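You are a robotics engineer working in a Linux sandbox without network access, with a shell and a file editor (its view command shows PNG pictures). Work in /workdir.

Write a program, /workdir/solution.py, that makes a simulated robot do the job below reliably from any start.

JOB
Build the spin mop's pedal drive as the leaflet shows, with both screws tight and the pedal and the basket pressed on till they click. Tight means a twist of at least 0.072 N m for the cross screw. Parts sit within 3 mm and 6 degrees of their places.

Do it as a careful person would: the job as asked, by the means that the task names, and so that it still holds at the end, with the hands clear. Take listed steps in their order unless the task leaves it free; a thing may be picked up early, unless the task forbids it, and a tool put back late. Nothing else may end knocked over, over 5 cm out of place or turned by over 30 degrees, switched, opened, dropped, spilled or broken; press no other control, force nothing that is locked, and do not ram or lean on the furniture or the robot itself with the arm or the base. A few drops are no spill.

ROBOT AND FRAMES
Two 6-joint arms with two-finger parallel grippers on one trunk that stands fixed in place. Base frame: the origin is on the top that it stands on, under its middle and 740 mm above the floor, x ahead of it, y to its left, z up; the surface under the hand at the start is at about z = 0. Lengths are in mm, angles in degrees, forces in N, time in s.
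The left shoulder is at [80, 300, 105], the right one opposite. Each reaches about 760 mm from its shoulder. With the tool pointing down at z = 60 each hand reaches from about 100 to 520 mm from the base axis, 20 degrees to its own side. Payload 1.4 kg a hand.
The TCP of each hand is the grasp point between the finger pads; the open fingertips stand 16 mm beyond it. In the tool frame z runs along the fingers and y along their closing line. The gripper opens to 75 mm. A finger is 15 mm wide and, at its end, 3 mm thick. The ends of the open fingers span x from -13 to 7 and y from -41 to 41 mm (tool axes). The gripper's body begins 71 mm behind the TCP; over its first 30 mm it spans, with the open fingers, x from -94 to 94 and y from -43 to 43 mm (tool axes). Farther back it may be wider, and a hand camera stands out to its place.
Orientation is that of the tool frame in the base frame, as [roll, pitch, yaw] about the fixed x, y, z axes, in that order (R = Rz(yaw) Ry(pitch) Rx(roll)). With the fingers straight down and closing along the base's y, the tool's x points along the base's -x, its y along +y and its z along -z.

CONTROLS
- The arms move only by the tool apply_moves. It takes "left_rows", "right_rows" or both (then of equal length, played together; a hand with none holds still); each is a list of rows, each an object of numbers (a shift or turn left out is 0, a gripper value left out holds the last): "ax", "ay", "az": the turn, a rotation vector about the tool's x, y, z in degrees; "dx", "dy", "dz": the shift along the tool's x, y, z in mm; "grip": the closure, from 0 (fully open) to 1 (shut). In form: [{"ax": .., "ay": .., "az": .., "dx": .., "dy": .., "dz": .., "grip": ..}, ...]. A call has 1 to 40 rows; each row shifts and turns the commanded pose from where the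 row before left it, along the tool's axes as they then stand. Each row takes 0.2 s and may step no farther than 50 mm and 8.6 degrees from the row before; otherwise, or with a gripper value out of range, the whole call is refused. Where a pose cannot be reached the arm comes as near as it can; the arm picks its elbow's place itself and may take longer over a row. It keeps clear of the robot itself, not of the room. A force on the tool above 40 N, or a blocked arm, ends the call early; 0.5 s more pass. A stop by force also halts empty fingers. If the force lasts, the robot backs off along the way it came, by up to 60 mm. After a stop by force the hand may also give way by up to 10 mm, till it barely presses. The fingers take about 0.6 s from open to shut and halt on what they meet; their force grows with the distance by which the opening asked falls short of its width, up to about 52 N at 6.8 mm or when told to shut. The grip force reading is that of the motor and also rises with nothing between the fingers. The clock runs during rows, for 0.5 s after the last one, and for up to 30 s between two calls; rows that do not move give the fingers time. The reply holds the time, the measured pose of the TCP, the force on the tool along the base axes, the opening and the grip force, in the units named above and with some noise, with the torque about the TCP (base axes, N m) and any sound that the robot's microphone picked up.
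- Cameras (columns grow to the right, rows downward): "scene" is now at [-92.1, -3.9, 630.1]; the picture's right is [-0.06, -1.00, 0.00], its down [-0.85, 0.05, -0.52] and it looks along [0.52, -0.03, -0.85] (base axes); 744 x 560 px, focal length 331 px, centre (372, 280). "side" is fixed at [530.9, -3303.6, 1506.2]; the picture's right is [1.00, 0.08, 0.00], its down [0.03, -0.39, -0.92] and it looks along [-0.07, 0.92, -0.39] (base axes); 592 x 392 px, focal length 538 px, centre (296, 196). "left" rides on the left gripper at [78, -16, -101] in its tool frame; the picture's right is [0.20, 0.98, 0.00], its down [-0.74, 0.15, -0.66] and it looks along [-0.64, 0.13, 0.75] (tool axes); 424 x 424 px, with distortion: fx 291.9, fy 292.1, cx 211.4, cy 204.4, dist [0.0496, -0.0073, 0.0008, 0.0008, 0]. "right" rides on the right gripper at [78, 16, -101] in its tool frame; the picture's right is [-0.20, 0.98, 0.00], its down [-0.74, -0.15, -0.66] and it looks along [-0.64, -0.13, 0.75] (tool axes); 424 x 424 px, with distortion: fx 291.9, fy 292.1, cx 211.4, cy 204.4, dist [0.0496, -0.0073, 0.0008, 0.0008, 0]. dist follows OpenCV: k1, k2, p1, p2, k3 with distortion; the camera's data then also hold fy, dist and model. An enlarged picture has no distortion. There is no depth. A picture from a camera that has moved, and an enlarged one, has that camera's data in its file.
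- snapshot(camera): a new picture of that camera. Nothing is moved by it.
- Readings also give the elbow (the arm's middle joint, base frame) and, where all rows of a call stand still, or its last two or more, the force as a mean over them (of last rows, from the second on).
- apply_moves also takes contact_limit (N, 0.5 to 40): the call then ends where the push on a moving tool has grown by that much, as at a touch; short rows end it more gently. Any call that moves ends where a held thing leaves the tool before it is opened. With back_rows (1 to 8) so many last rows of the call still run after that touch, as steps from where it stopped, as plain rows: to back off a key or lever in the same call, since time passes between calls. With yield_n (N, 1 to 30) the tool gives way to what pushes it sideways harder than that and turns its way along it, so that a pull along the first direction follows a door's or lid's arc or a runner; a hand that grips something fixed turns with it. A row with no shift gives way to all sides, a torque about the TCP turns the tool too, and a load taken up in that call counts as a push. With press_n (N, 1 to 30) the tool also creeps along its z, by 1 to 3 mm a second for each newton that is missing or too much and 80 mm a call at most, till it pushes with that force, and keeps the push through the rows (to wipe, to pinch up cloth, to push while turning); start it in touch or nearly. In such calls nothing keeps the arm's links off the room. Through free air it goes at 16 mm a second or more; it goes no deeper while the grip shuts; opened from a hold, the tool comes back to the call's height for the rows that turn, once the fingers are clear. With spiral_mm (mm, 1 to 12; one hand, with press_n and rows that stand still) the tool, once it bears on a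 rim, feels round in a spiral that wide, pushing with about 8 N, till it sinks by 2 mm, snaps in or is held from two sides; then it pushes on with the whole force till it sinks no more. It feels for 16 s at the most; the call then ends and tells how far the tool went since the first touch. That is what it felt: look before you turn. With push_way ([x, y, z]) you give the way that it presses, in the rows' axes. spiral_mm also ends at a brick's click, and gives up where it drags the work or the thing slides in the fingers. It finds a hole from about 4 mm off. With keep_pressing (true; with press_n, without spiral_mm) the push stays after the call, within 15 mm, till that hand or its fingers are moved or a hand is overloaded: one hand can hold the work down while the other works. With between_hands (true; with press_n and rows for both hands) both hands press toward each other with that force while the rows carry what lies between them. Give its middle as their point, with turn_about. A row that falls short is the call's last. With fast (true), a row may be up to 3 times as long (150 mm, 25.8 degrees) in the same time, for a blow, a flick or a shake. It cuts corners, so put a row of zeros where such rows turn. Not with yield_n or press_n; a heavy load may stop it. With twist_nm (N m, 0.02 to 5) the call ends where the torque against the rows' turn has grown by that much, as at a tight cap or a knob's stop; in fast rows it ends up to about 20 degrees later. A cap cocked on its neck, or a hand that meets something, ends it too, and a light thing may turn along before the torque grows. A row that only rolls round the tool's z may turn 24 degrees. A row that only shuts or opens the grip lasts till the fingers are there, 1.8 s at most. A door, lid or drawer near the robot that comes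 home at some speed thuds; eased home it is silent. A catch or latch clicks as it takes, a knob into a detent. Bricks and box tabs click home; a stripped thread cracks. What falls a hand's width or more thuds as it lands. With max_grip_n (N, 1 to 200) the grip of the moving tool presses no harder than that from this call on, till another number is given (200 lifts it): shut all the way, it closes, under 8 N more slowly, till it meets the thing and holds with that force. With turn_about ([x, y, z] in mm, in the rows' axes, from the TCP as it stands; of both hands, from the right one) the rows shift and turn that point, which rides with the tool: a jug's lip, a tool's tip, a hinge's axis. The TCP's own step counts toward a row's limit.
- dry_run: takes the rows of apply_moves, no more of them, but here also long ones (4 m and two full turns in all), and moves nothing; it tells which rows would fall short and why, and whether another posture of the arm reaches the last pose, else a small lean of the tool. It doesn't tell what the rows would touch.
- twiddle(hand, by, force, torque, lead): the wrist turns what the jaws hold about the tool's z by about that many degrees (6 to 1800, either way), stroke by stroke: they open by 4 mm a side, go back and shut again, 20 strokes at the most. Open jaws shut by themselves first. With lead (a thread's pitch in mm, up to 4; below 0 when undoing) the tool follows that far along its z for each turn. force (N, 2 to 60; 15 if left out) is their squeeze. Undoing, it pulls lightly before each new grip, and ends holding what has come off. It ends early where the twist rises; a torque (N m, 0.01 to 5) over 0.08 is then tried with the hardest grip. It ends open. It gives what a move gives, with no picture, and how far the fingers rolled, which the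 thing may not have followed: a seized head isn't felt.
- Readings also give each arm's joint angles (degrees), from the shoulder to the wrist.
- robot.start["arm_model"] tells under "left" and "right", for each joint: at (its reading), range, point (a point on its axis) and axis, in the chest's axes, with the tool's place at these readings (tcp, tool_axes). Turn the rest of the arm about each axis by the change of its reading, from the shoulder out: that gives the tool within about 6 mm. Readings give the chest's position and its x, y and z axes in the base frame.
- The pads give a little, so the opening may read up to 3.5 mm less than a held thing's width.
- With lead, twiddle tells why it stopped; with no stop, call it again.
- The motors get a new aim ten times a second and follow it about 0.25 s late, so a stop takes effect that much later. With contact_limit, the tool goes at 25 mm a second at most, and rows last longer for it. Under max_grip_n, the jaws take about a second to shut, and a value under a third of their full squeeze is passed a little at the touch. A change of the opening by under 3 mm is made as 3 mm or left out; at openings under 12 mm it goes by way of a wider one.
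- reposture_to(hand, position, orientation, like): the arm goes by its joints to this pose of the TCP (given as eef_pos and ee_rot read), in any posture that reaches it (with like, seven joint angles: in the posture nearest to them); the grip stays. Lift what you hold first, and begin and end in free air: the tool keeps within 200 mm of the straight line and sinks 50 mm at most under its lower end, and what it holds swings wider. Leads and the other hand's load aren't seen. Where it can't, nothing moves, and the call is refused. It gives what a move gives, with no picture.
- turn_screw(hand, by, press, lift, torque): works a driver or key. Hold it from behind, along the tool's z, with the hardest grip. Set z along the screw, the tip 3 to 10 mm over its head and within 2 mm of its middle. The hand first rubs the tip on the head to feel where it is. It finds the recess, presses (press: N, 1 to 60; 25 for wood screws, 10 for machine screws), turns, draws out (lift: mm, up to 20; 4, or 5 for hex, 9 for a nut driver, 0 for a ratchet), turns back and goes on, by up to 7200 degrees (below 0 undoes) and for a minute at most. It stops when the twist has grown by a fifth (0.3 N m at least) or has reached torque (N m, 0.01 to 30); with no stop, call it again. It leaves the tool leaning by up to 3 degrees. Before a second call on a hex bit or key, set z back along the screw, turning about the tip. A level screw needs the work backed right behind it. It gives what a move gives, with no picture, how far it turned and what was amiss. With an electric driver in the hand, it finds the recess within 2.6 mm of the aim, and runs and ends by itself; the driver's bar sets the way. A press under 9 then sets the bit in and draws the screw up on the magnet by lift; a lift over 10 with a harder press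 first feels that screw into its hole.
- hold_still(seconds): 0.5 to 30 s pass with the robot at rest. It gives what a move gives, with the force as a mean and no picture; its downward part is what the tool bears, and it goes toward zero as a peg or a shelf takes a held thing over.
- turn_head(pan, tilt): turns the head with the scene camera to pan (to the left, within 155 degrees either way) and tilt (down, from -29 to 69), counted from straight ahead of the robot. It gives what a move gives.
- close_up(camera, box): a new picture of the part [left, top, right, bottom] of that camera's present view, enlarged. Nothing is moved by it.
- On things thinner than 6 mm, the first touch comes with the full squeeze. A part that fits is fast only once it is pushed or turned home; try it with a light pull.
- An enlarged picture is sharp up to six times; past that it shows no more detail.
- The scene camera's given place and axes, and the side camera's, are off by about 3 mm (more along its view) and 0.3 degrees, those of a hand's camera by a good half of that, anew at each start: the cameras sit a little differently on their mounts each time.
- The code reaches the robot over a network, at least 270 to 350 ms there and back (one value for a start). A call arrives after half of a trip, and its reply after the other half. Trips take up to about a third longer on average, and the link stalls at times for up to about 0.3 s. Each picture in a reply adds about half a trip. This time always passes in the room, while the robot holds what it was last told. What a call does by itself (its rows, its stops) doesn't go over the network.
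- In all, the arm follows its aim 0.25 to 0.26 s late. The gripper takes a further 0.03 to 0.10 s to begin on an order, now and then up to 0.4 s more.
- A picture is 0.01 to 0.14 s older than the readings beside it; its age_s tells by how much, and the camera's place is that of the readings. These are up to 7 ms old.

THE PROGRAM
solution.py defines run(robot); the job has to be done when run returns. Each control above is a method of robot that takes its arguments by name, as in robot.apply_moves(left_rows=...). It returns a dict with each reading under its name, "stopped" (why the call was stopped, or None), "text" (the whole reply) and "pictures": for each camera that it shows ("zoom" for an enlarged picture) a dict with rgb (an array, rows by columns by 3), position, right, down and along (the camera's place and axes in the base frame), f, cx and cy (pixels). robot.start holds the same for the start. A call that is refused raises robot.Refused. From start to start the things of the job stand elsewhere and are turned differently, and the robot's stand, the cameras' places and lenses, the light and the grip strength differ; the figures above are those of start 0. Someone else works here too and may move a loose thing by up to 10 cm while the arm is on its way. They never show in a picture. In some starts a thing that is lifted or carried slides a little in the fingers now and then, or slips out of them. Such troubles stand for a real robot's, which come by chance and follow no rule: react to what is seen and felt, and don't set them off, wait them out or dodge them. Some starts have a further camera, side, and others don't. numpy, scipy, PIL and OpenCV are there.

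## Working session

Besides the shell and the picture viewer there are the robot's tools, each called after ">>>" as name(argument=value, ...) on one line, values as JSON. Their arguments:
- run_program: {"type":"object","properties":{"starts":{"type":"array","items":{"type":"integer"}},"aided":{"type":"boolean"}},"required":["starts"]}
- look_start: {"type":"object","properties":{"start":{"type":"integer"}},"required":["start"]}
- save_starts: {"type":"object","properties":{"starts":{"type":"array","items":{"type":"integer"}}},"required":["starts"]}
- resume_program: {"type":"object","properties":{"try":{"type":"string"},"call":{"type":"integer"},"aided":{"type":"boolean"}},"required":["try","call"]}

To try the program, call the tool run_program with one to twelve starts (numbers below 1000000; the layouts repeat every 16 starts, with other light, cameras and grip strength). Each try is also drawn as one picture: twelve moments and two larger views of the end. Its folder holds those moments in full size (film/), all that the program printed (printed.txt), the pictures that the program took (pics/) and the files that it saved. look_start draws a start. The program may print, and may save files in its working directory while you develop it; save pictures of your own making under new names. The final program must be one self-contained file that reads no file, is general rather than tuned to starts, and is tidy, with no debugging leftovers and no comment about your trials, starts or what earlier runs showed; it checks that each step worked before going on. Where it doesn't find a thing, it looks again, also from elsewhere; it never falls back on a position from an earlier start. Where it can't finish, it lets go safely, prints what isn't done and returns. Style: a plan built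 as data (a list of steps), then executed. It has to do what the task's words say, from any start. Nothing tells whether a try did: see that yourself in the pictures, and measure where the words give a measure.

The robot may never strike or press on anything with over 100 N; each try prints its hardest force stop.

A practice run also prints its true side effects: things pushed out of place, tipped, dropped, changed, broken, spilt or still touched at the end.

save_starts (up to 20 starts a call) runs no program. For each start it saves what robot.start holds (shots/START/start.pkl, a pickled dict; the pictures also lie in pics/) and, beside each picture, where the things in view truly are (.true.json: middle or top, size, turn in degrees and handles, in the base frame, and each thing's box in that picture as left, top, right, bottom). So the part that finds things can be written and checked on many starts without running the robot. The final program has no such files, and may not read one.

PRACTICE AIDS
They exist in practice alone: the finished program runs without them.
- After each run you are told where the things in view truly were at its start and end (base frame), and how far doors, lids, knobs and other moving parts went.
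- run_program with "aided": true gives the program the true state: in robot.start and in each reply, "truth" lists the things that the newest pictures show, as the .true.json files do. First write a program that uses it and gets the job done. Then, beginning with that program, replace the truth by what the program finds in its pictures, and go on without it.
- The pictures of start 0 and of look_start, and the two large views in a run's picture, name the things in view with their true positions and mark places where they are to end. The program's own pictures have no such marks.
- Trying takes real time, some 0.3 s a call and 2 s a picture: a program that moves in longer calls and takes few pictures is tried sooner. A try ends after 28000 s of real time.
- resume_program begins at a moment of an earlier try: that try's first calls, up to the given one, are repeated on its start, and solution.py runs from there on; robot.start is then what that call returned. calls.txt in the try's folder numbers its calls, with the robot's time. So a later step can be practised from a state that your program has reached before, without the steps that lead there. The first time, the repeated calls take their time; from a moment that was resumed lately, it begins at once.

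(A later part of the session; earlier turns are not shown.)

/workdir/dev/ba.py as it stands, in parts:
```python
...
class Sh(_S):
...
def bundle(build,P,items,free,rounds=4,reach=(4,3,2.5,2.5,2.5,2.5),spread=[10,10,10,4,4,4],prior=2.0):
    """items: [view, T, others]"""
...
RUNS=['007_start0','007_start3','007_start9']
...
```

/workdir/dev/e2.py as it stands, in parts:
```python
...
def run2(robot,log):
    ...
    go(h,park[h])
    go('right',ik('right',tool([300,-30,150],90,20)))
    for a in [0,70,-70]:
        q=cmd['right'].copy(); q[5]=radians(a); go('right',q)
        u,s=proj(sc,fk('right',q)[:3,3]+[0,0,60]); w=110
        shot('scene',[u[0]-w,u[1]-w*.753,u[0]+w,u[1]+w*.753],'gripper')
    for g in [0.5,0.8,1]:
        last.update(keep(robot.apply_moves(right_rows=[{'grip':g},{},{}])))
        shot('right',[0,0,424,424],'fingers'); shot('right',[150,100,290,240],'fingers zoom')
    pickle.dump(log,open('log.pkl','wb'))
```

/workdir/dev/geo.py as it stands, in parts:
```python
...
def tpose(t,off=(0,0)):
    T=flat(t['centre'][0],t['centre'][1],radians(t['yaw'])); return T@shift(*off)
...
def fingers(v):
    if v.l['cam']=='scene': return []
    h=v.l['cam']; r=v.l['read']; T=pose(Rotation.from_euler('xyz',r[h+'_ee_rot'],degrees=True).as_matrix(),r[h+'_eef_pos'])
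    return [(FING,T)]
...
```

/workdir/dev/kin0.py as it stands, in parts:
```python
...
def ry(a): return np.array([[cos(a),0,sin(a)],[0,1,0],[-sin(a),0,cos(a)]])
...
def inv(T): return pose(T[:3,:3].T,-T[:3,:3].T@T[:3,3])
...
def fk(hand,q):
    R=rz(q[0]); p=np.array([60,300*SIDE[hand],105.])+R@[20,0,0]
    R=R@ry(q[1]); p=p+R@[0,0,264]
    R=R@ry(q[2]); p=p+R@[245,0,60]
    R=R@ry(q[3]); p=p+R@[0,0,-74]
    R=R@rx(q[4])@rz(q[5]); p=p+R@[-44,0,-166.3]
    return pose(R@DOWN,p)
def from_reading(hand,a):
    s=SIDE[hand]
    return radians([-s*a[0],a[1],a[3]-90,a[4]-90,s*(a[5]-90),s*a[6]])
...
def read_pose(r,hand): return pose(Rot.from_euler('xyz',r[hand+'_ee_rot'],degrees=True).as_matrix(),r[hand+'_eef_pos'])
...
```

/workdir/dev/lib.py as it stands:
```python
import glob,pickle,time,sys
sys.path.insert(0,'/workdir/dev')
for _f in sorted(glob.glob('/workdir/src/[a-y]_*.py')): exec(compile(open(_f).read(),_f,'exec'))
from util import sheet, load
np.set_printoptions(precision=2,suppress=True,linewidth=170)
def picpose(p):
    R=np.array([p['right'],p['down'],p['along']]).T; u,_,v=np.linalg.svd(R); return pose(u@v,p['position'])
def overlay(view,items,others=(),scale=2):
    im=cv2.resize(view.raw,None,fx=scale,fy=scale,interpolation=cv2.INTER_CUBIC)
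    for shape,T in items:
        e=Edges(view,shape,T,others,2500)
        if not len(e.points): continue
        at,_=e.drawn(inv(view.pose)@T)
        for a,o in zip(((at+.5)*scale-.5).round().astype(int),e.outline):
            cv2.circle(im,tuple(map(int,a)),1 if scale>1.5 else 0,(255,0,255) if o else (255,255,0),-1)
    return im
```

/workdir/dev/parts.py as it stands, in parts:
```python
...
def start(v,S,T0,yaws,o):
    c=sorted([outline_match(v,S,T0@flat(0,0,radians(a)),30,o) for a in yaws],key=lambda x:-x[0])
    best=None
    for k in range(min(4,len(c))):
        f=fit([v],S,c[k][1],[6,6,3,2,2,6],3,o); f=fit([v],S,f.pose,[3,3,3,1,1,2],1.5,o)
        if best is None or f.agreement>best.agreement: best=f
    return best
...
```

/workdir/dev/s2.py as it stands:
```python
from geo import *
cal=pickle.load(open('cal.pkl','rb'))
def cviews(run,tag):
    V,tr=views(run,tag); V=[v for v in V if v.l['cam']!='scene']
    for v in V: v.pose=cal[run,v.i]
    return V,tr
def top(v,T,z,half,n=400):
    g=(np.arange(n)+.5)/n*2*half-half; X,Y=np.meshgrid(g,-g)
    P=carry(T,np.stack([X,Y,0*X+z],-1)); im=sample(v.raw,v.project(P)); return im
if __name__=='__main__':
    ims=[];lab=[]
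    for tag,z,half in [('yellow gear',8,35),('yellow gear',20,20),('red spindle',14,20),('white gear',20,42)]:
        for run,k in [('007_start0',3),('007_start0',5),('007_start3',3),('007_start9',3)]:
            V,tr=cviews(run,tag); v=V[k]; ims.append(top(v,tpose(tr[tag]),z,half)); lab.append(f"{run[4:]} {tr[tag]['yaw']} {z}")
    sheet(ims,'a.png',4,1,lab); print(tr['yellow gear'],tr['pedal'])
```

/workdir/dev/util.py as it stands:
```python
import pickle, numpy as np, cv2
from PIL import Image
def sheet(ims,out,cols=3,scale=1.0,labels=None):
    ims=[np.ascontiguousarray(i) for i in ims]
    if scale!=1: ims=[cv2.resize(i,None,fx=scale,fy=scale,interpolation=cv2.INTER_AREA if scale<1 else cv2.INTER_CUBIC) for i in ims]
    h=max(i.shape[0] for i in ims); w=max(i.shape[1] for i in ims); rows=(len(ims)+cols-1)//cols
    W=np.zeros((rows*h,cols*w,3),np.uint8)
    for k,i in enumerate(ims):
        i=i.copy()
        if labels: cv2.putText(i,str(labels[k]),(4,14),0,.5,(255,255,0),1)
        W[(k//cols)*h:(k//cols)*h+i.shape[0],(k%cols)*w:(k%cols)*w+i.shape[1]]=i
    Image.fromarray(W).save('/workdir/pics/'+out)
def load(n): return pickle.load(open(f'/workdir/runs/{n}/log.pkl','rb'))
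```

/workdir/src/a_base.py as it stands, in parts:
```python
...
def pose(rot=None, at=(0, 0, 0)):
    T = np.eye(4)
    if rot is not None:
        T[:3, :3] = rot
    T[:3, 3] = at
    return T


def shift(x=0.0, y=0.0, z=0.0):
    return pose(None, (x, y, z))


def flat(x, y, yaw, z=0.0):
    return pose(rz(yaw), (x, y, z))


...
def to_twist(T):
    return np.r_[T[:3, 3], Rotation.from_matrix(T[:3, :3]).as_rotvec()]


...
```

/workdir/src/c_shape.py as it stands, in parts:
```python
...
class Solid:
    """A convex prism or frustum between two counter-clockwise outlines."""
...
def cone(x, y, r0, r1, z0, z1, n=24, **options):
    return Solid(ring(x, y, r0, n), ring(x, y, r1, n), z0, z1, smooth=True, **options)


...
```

```bash
cd /workdir/dev; head -22 ../runs/008_start3/printed.txt | cut -c1-170; cat > s6.py <<'E'
from lib import *
L=load('008_start3')
ims=[(255*(l['pic']['rgb']/255.)**.6).astype(np.uint8) for t in ('side','side zoom') for l in L if l['tag']==t]
sheet(ims,'a.png',len(ims)//2,.95)
E
python3 s6.py
```

```text
0 False
0 False
60 False
90 False
150 True
above 22.8 [271.6, -169.3, 49.1] [-179.9, 0.6, -150.3] [-1.3, -0.8, 0.9] [-1.76, -3.51, -2.27] None
touch 27.6 [270.4, -169.6, 16.8] [-179.9, 0.0, -150.1] [1.5, -0.6, 0.2] [-1.76, -3.51, -2.27] stopped in row 20 (right hand): the force on the tool changed by as much as 
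still 29.0 [270.3, -169.6, 16.8] [-179.9, 0.0, -150.1] [1.2, 0.8, 0.7] [1.16, 0.34, 0.59] None
up20 30.2 [267.2, -171.3, 31.7] [-179.9, -0.8, -150.1] [0.6, -1.0, -1.7] [1.16, 0.34, 0.59] None
reposture 31.3 [268.6, -171.1, 41.4] [-179.9, -0.6, -150.2] [0.0, -0.6, -2.6] [1.16, 0.34, 0.59] None
   27 [271.8, -169.3, 30.7] [-0.02, 0.19, 2.25]
   25 [270.8, -169.3, 27.9] [-0.01, -0.15, 1.58]
   23 [271.2, -169.4, 26.1] [0.09, -0.22, 1.78]
   21 [271.2, -169.3, 24.2] [0.07, 0.16, 1.76]
   19 [271.4, -169.2, 22.3] [0.06, 0.23, 1.51]
   17 [271.2, -169.2, 20.4] [0.27, 0.33, 1.63]
   15 [271.6, -169.0, 18.9] [0.41, -0.1, 1.53]
   13 [271.4, -169.3, 16.4] [0.03, 0.06, 3.79]
   11 [271.4, -169.3, 16.4] [0.86, 0.35, 4.54]
   9 [271.5, -169.4, 16.3] [1.49, 1.26, 6.01]
   7 [271.6, -169.4, 16.2] [0.57, 0.54, 7.78]
   5 [271.5, -169.4, 16.2] [2.26, 1.66, 9.64]
```

View /workdir/pics/a.png

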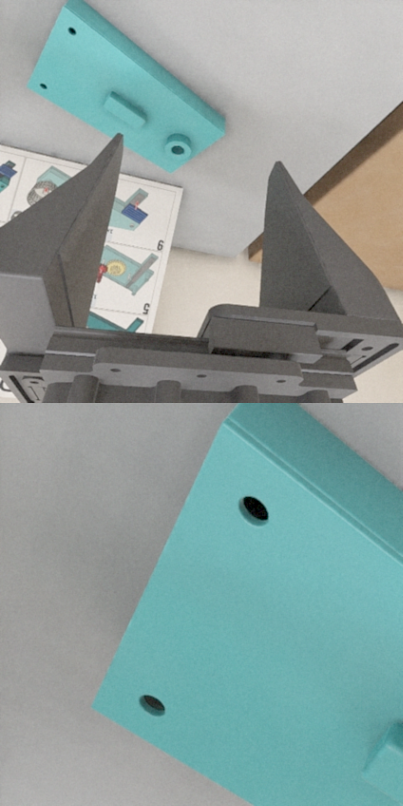

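```bash
cd /workdir/dev; cat > s7.py <<'E'
from lib import *
import kin0
ims=[]
for s in range(16):
    st=pickle.load(open(f'/workdir/shots/{s}/start.pkl','rb')); ims.append(st['pictures']['scene']['rgb'][:520])
    e=[norm((kin0.fk(h,kin0.from_reading(h,st[h+'_joint angles']))-kin0.read_pose(st,h))[:3,3]) for h in('left','right')]
    print(s,st['head pan, tilt'],st['chest position'],np.array(st['pictures']['scene']['position']),np.round(e,1),st['left_eef_pos'],st['right_eef_pos'])
sheet(ims,'a.png',4,.66,list(range(16)))
E
python3 s7.py
```

```text
0 [-3.3, 58.7] [0.0, 0.0, 105.0] [-92.1  -3.9 630.1] [0.2 0.2] [397.5, 295.9, 127.0] [399.1, -295.9, 127.5]
1 [21.7, 56.5] [-0.2, 0.0, 105.0] [-94.5  26.1 632.8] [0.3 0.6] [188.7, 628.2, 115.0] [397.0, -295.9, 120.1]
2 [-11.9, 62.7] [-0.2, -0.0, 105.0] [-97.9 -13.1 625.4] [0.3 0.3] [396.6, 295.5, 113.0] [397.8, -296.5, 119.4]
3 [-8.2, 63.5] [0.0, 0.0, 104.9] [-98.2  -9.  624.6] [0.4 0.3] [396.9, 295.4, 115.7] [396.6, -296.5, 121.1]
4 [10.4, 54.2] [0.0, 0.0, 105.0] [-88.3  13.2 635.5] [0.5 0.2] [397.4, 295.7, 124.0] [306.0, -297.2, 124.4]
5 [-11.0, 58.7] [0.0, 0.0, 105.0] [-93.2 -13.  630.1] [0.4 0.3] [396.2, 295.9, 116.8] [395.6, -296.5, 122.1]
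6 [-20.3, 58.1] [0.0, 0.1, 105.0] [-95.5 -23.9 630.8] [0.5 0.7] [396.5, 295.4, 115.0] [397.0, -295.9, 120.4]
7 [8.8, 50.6] [-0.1, 0.0, 105.0] [-84.5  11.8 640.3] [0.5 0.2] [397.6, 295.6, 108.7] [398.2, -296.2, 124.1]
8 [0.8, 56.9] [0.1, -0.1, 104.7] [-89.9   1.  632.2] [0.4 0.3] [395.7, 295.7, 122.9] [399.0, -296.3, 127.2]
9 [2.4, 57.3] [-0.1, 0.1, 105.0] [-90.4   2.9 631.8] [0.7 0.1] [395.7, 296.0, 114.6] [396.6, -296.4, 120.5]
10 [-4.0, 55.5] [-0.1, -0.1, 104.9] [-88.5  -5.  634. ] [0.3 0.5] [395.9, 295.8, 115.6] [397.0, -296.5, 121.0]
11 [-12.8, 63.8] [0.1, 0.1, 105.0] [-99.4 -13.7 624.2] [0.3 0.3] [396.9, 295.8, 115.0] [398.2, -295.8, 119.9]
12 [5.1, 54.2] [-0.1, -0.1, 105.1] [-87.4   6.5 635.6] [0.2 0.4] [396.5, 296.2, 115.0] [397.2, -295.9, 120.1]
13 [0.0, 55.8] [-0.1, 0.1, 104.9] [-88.7  -0.1 633.6] [0.3 0.3] [397.7, 295.6, 114.7] [396.5, -296.3, 120.3]
14 [15.5, 60.9] [0.0, 0.0, 105.0] [-96.7  17.6 627.6] [0.2 0.5] [399.5, 295.4, 122.2] [395.2, -295.2, 122.7]
15 [4.3, 62.1] [-0.1, 0.2, 104.9] [-96.1   4.9 626.1] [0.3 0.6] [393.9, 296.1, 125.5] [399.0, -295.6, 127.5]
```

View /workdir/pics/a.png

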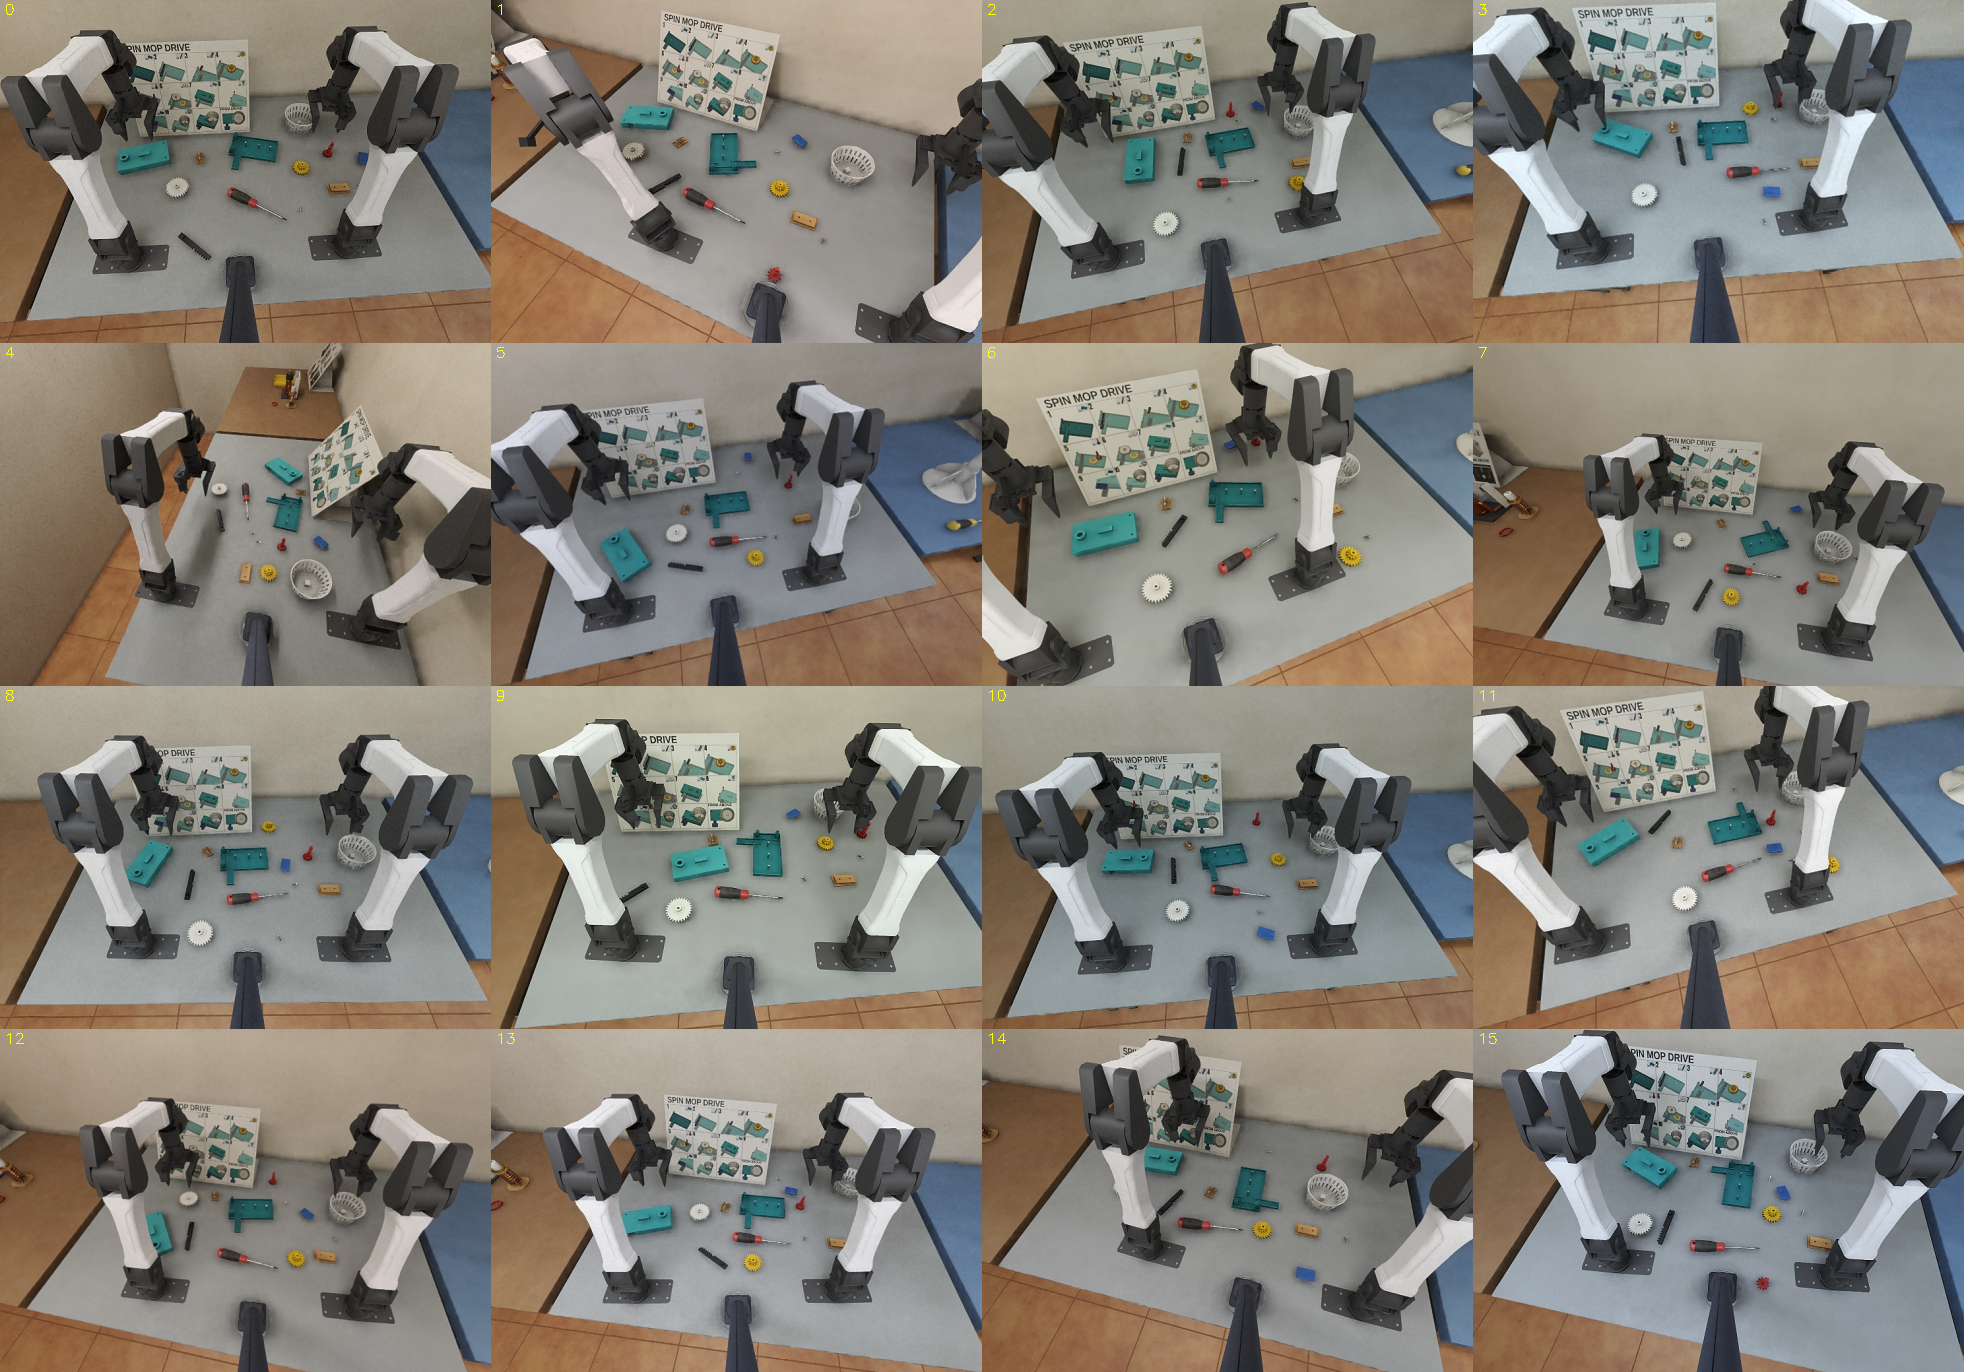

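```bash
cd /workdir/dev; cat > parts3.py <<'E'
from parts import *
from parts import Sh
def pedal(P):
    L,W,c,e=P['L'],P['W'],P['c'],P['e']
    def o(L,W,c): return np.array([[L-c,-W],[L,-W+c],[L,W-c],[L-c,W],[-L+c,W],[-L,W-c],[-L,-W+c],[-L+c,-W]])
    s=[Solid(o(L-e,W-e,c*.6),o(L,W,c),P['z0'],P['z0']+e),Solid(o(L,W,c),o(L,W,c),P['z0']+e,P['z2']-e),Solid(o(L,W,c),o(L-e,W-e,c*.6),P['z2']-e,P['z2'])]
    s+=[box(-P['rl'],P['rl'],k*P['dy']-P['rw'],k*P['dy']+P['rw'],P['z2'],P['z3']) for k in (-1.5,-.5,.5,1.5)]
    return Sh(s,'blue',1.0)
pedal.P=dict(L=25,W=16,c=1.5,z0=9,z2=15,e=1.4,rl=20.3,dy=6,rw=1.25,z3=16)
def basket(P):
    n=40; a=np.tan(pi/n)
    seg=lambda r:np.array([[r-P['t'],-(r-P['t'])*a],[r,-r*a],[r,r*a],[r-P['t'],(r-P['t'])*a]])
    s=[Solid(seg(P['r0']),seg(P['r1']),0,P['h'],smooth=True,frame=flat(0,0,2*pi*k/n)) for k in range(n)]
    s+=[cone(0,0,P['r0'],P['r0'],0,P['fl'],n,edged=False),box(-P['a'],P['a'],-P['a'],P['a'],P['fl'],P['hz'])]
    return Sh(s,'white',2)
basket.P=dict(r0=48,r1=62,h=62,t=2.4,fl=3,a=7,hz=20)
def rest(P):
    s=[box(-P['W'],P['W'],-P['L'],P['L'],0,P['h'])]+[box(*sorted([k*P['a'],k*P['b']]),-P['l'],P['l'],P['h'],P['h2']) for k in(1,-1)]
    return Sh(s,'wood',1.0)
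rest.P=dict(W=16,L=22,h=6,a=6.5,b=9.5,l=20,h2=9)
LIE=pose(ry(radians(80)),(0,0,0))
def screw(P):
    F=pose(ry(radians(80)),(0,0,3.3))@shift(z=-9)
    s=[cone(0,0,P['rt'],P['r'],P['z0'],P['z0']+P['c'],16,frame=F),cone(0,0,P['r'],P['r'],P['z0']+P['c'],P['z1'],16,frame=F),cone(0,0,P['R'],P['R'],P['z1'],P['z2'],20,frame=F),cone(0,0,P['R'],P['R2'],P['z2'],P['z3'],20,frame=F)]
    return Sh(s,None,.5)
screw.P=dict(rt=1.7,r=2.5,c=.8,z0=0,z1=14,R=4.3,z2=17,R2=3.3,z3=18)
def start2(v,S,T0,yaws,o,col=True):
    c=[fit([v],S,T0@flat(0,0,radians(a)),[2,2,.7,.3,.3,4],3,o) for a in yaws]; f=max(c,key=lambda f:f.agreement)
    return fit([v],S,f.pose,[2,2,1,.3,.3,2],1.5,o)
if __name__=='__main__':
  ims=[];lab=[];res={}
  for tag,name,b,yaws,fix in [('pedal','pedal',pedal,[0],['z3','c','e','L']),('spin basket','spin basket',basket,[0,45],['h','fl']),('return spring','spring rest',rest,[0,90],['L']),('cross screw','cross screw',screw,[0,90,180,270],['z0','c'])]:
    P=b.P
    for rep in range(2):
        S=b(P); items=[]
        for run in RUNS:
            V,tr=cviews(run,tag)
            if name not in tr: continue
            T0=tpose(tr[name])
            for v in V[1::2]:
                o=fingers(v); f=start2(v,S,T0,yaws,o); items.append([v,f.pose,o]); v.T0=T0
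        P=bundle(b,P,items,[k for k in P if k not in fix],4,reach=(7,5,4,3) if rep<1 else (3,3,2.5,2.5),spread=[2,2,.7,.2,.2,2],prior=1) 
    S=b(P); res[tag]=P
    for k,(v,T,o) in enumerate(items):
        f=fit([v],S,T,[3,3,1,.5,.5,2],1,o); x=to_twist(inv(v.T0)@f.pose)
        print('   ',v.run[4:],v.l['cam'],round(f.agreement,2),(f.pose-v.T0)[:3,3],degrees(x[3:]))
        if k in (0,1,3,4,len(items)-1): ims.append(overlay(v,[(S,f.pose)],[],1)); lab.append(v.run[4:])
  sheet(ims,'a.png',5,.9,lab); pickle.dump(res,open('parts3.pkl','wb'))
E
time python3 parts3.py 2>&1| awk '/^views/{l=$0;n++; if(n%2==0)print l; next}{print}'
```

```text
numpy/_core/fromnumeric.py:3860: RuntimeWarning: Mean of empty slice.
  return _methods._mean(a, axis=axis, dtype=dtype,
numpy/_core/_methods.py:144: RuntimeWarning: invalid value encountered in scalar divide
  ret = ret.dtype.type(ret / rcount)
views 5 agree 0.86 W=15.89 z0=9.18 z2=13.72 rl=21.01 dy=6.04 rw=1.27
    start0 right 0.21 [1.99 3.66 4.83] [-1.17  0.54 -0.98]
    start0 right 0.5 [-2.43  0.14  3.65] [ 0.78 -0.27 -0.17]
    start0 right 0.98 [ 2.74 -0.9   0.53] [ 0.89 -0.18 -0.11]
    start3 right 0.95 [ 0.54 -3.01  0.08] [ 0.26 -0.51  0.03]
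    start3 right 0.92 [-1.26 -2.55  0.6 ] [-0.37 -0.46 -0.11]
    start3 right 0.98 [-1.76 -2.9   2.18] [ 0.43 -0.5  -0.13]
views 0 agree nan r0=46.34(±1.0) r1=61.92(±1.0) t=-0.09(±1.0) a=7.80(±1.0) hz=22.44(±1.0)
    start0 right 0.41 [2.19 0.46 0.86] [-0.3   0.36 -1.74]
    start0 right 0.39 [ 1.58 -0.58  0.53] [ 0.    0.07 -3.38]
    start0 right 0.43 [1.42 1.81 0.98] [ 0.03  0.28 -1.88]
    start3 right 0.38 [ 2.58 -1.22 -0.25] [-0.11 -0.41 -0.17]
    start3 right 0.2 [ 3.01 -1.16  0.  ] [-0.22 -0.02  0.14]
    start3 right 0.39 [ 2.8  -0.74  0.57] [ 0.07  0.19 -2.53]
views 9 agree 0.86 W=16.00 h=5.13 a=6.42 b=9.78 l=20.22 h2=8.50
    start0 left 0.91 [-0.48  1.27 -1.41] [-0.21  0.76 -0.22]
    start0 left 0.83 [-0.73  0.37  0.12] [ 0.59  0.46 -0.63]
    start0 left 0.88 [ 0.4   0.55 -0.76] [-0.44 -0.39 -0.03]
    start3 left 0.9 [ 1.32  0.58 -1.29] [0.4  0.34 0.5 ]
    start3 left 0.91 [ 1.04 -0.23 -1.2 ] [ 0.42 -0.4   0.28]
    start3 left 0.86 [ 0.45 -0.55 -1.35] [ 0.4  -0.16  0.48]
    start9 left 0.88 [ 0.93  1.73 -2.05] [0.36 0.65 0.15]
    start9 left 0.77 [ 0.11  0.39 -1.72] [-0.41 -0.63  0.01]
    start9 left 0.81 [ 1.9  -0.29 -1.27] [-0.26 -0.72  0.1 ]
views 6 agree 0.59 rt=1.44 r=2.44 z1=14.11 R=4.36 z2=17.08 R2=3.42 z3=18.06
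    start0 right 0.55 [ 1.91 -0.37 -0.97] [ -0.83  -0.79 -88.63]
    start0 right 0.4 [0.16 0.23 1.1 ] [ -0.02  -0.07 -93.47]
    start0 right 0.35 [-0.    0.73  2.17] [ 0.03 -0.03 88.85]
    start3 right 0.74 [-0.19 -2.27  4.27] [ -0.51  -0.72 -94.38]
    start3 right 0.65 [ 0.52 -0.53  0.12] [   2.37    1.68 -110.  ]
    start3 right 0.6 [ 0.56  0.09 -0.1 ] [  0.13   0.05 -97.8 ]
    start9 right 0.45 [ 1.38 -0.49 -7.44] [ 0.05  0.44 -2.5 ]
    start9 right 0.53 [1.56 0.72 0.97] [ -0.14  -0.1  -87.87]
    start9 right 0.5 [ 2.47  0.71 -1.54] [   2.03   -0.01 -177.09]
real	0m19.610s
user	0m20.740s
sys	0m0.340s
```

View /workdir/pics/a.png

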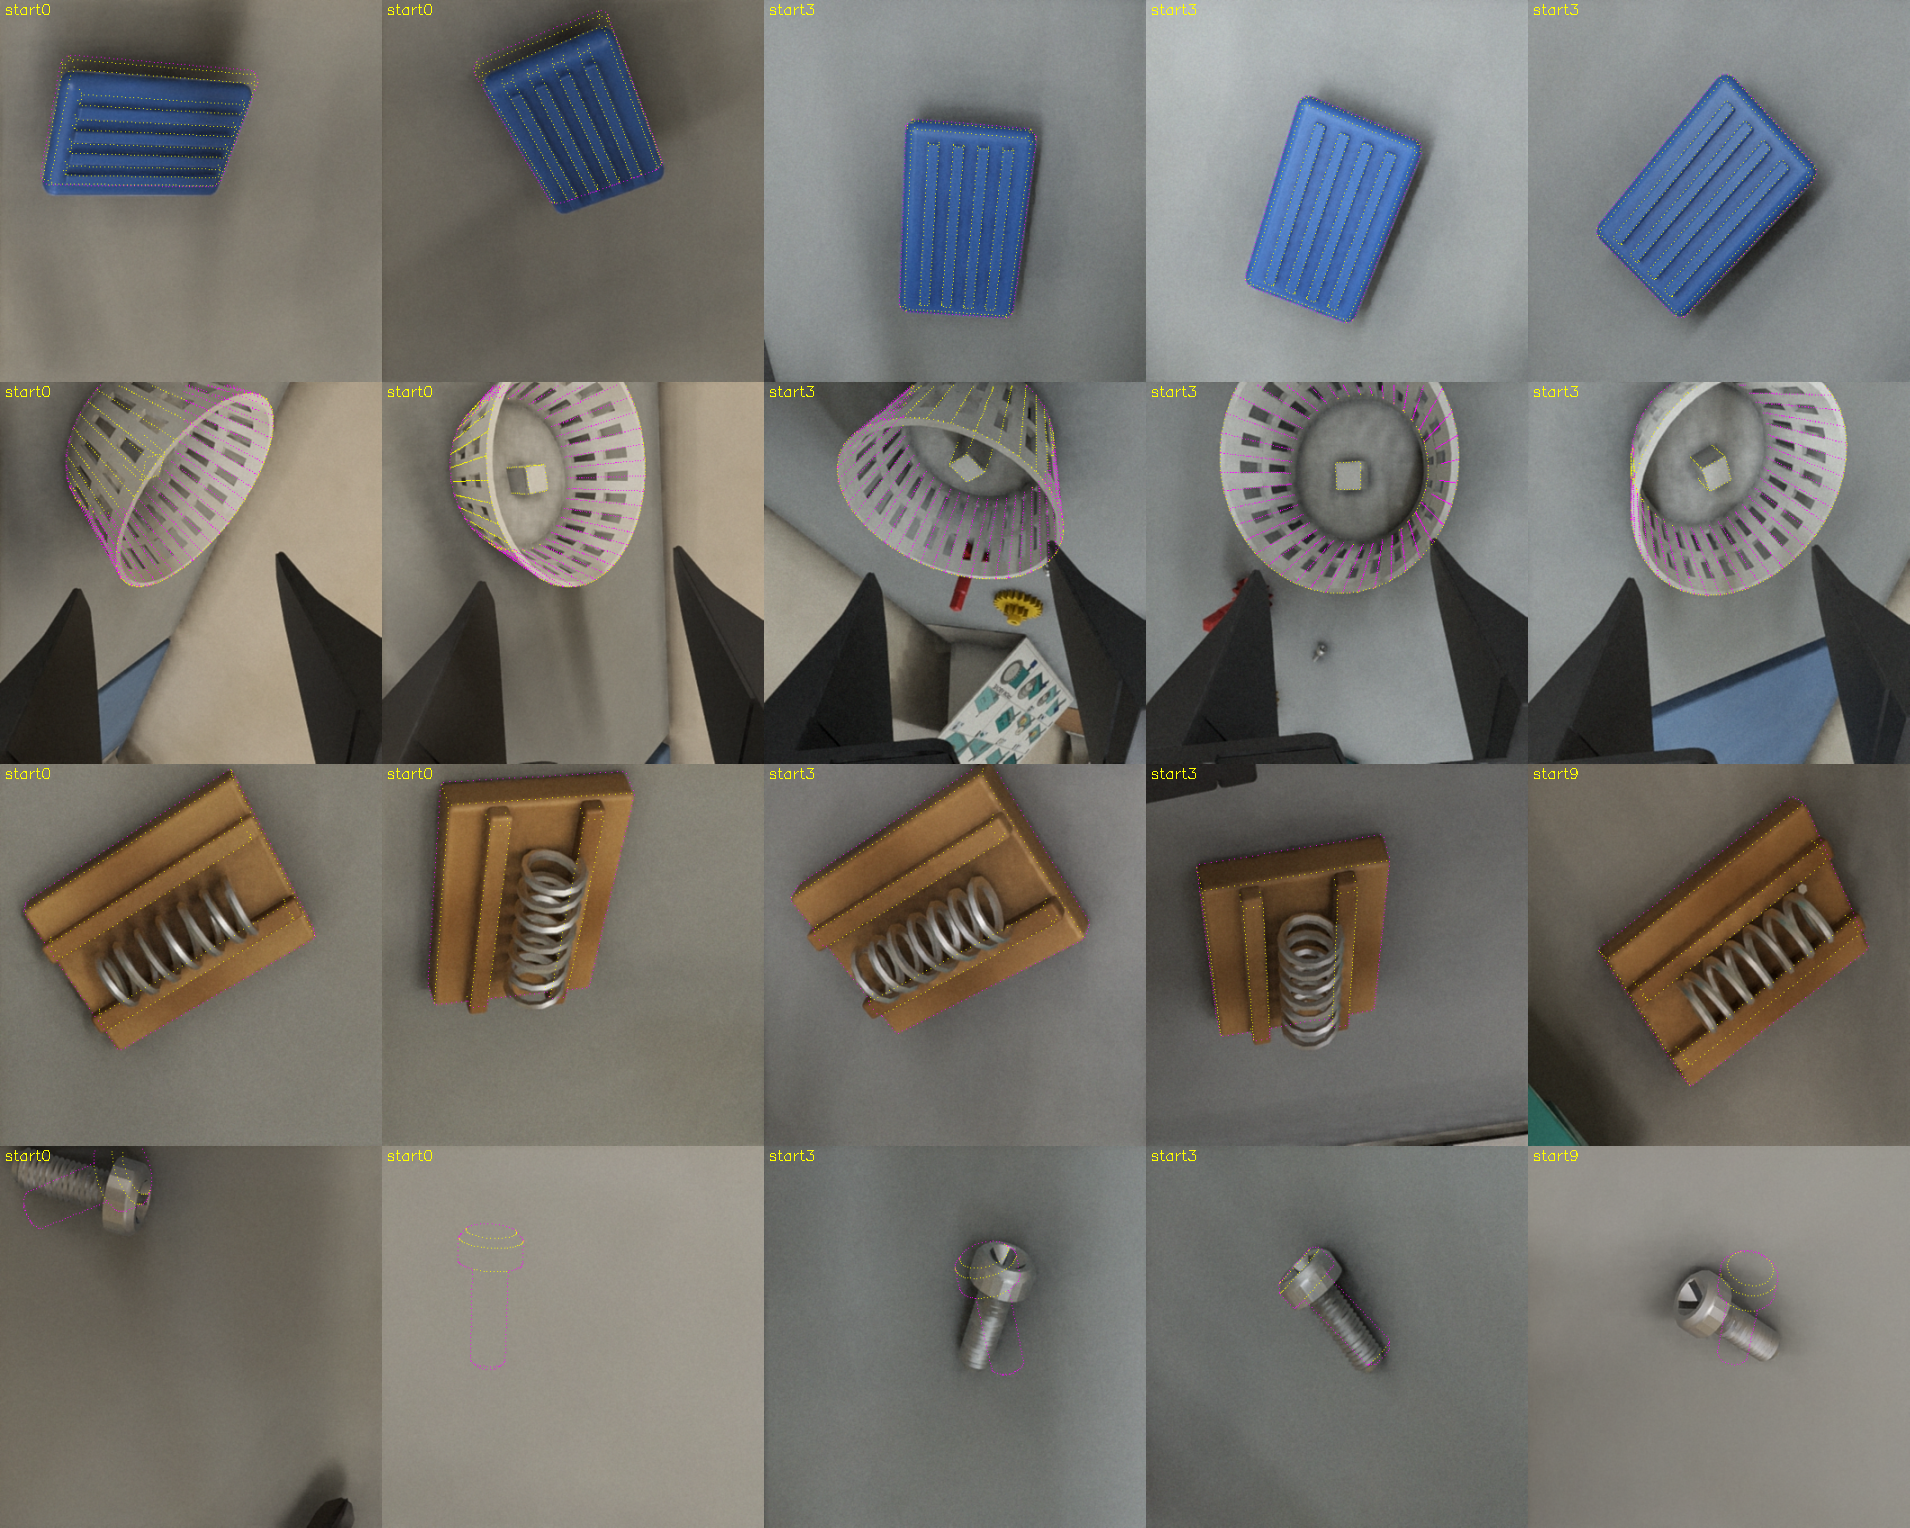

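```bash
cd /workdir/dev; cat > s8.py <<'E'
from s2 import *
ims=[]
for run,k in [('007_start0',1),('007_start3',5),('007_start9',1),('007_start9',5)]:
    V,tr=cviews(run,'return spring'); ims.append(V[k].raw)
for run in ['007_start9']:
  for l in load(run):
    if l['tag']=='fingers zoom': ims.append((255*(l['pic']['rgb']/255.)**.5).astype(np.uint8)); print(l['read']['right_width'])
V,tr=cviews('007_start3','cross screw'); ims.append(V[3].raw[50:262,100:312].repeat(2,0).repeat(2,1))
sheet(ims,'a.png',4,1.15)
import json
for s in range(16):
    d=json.load(open(f'/workdir/shots/{s}/pics/000_scene.true.json')); d=d if isinstance(d,list) else d.get('things',d); t={x['name']:x for x in d}
    if 'return spring' in t and 'spring rest' in t: print(np.array(t['return spring']['centre'])-t['spring rest']['centre'],t['spring rest']['yaw'],t['leaflet']['centre'],t['leaflet']['yaw'],t['leaflet']['size'])
E
python3 s8.py
```

```text
38.0
14.9
0.0
[0. 1. 7.] -74.0 [615.0, 150.0, 133.0] -90.0 [420.0, 193.0, 265.0]Traceback (most recent call last):
  File "/workdir/dev/s8.py", line 13, in <module>
    if 'return spring' in t and 'spring rest' in t: print(np.array(t['return spring']['centre'])-t['spring rest']['centre'],t['spring rest']['yaw'],t['leaflet']['centre'],t['leaflet']['yaw'],t['leaflet']['size'])
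                                                                                                                                                    ~^^^^^^^^^^^
KeyError: 'leaflet'
```

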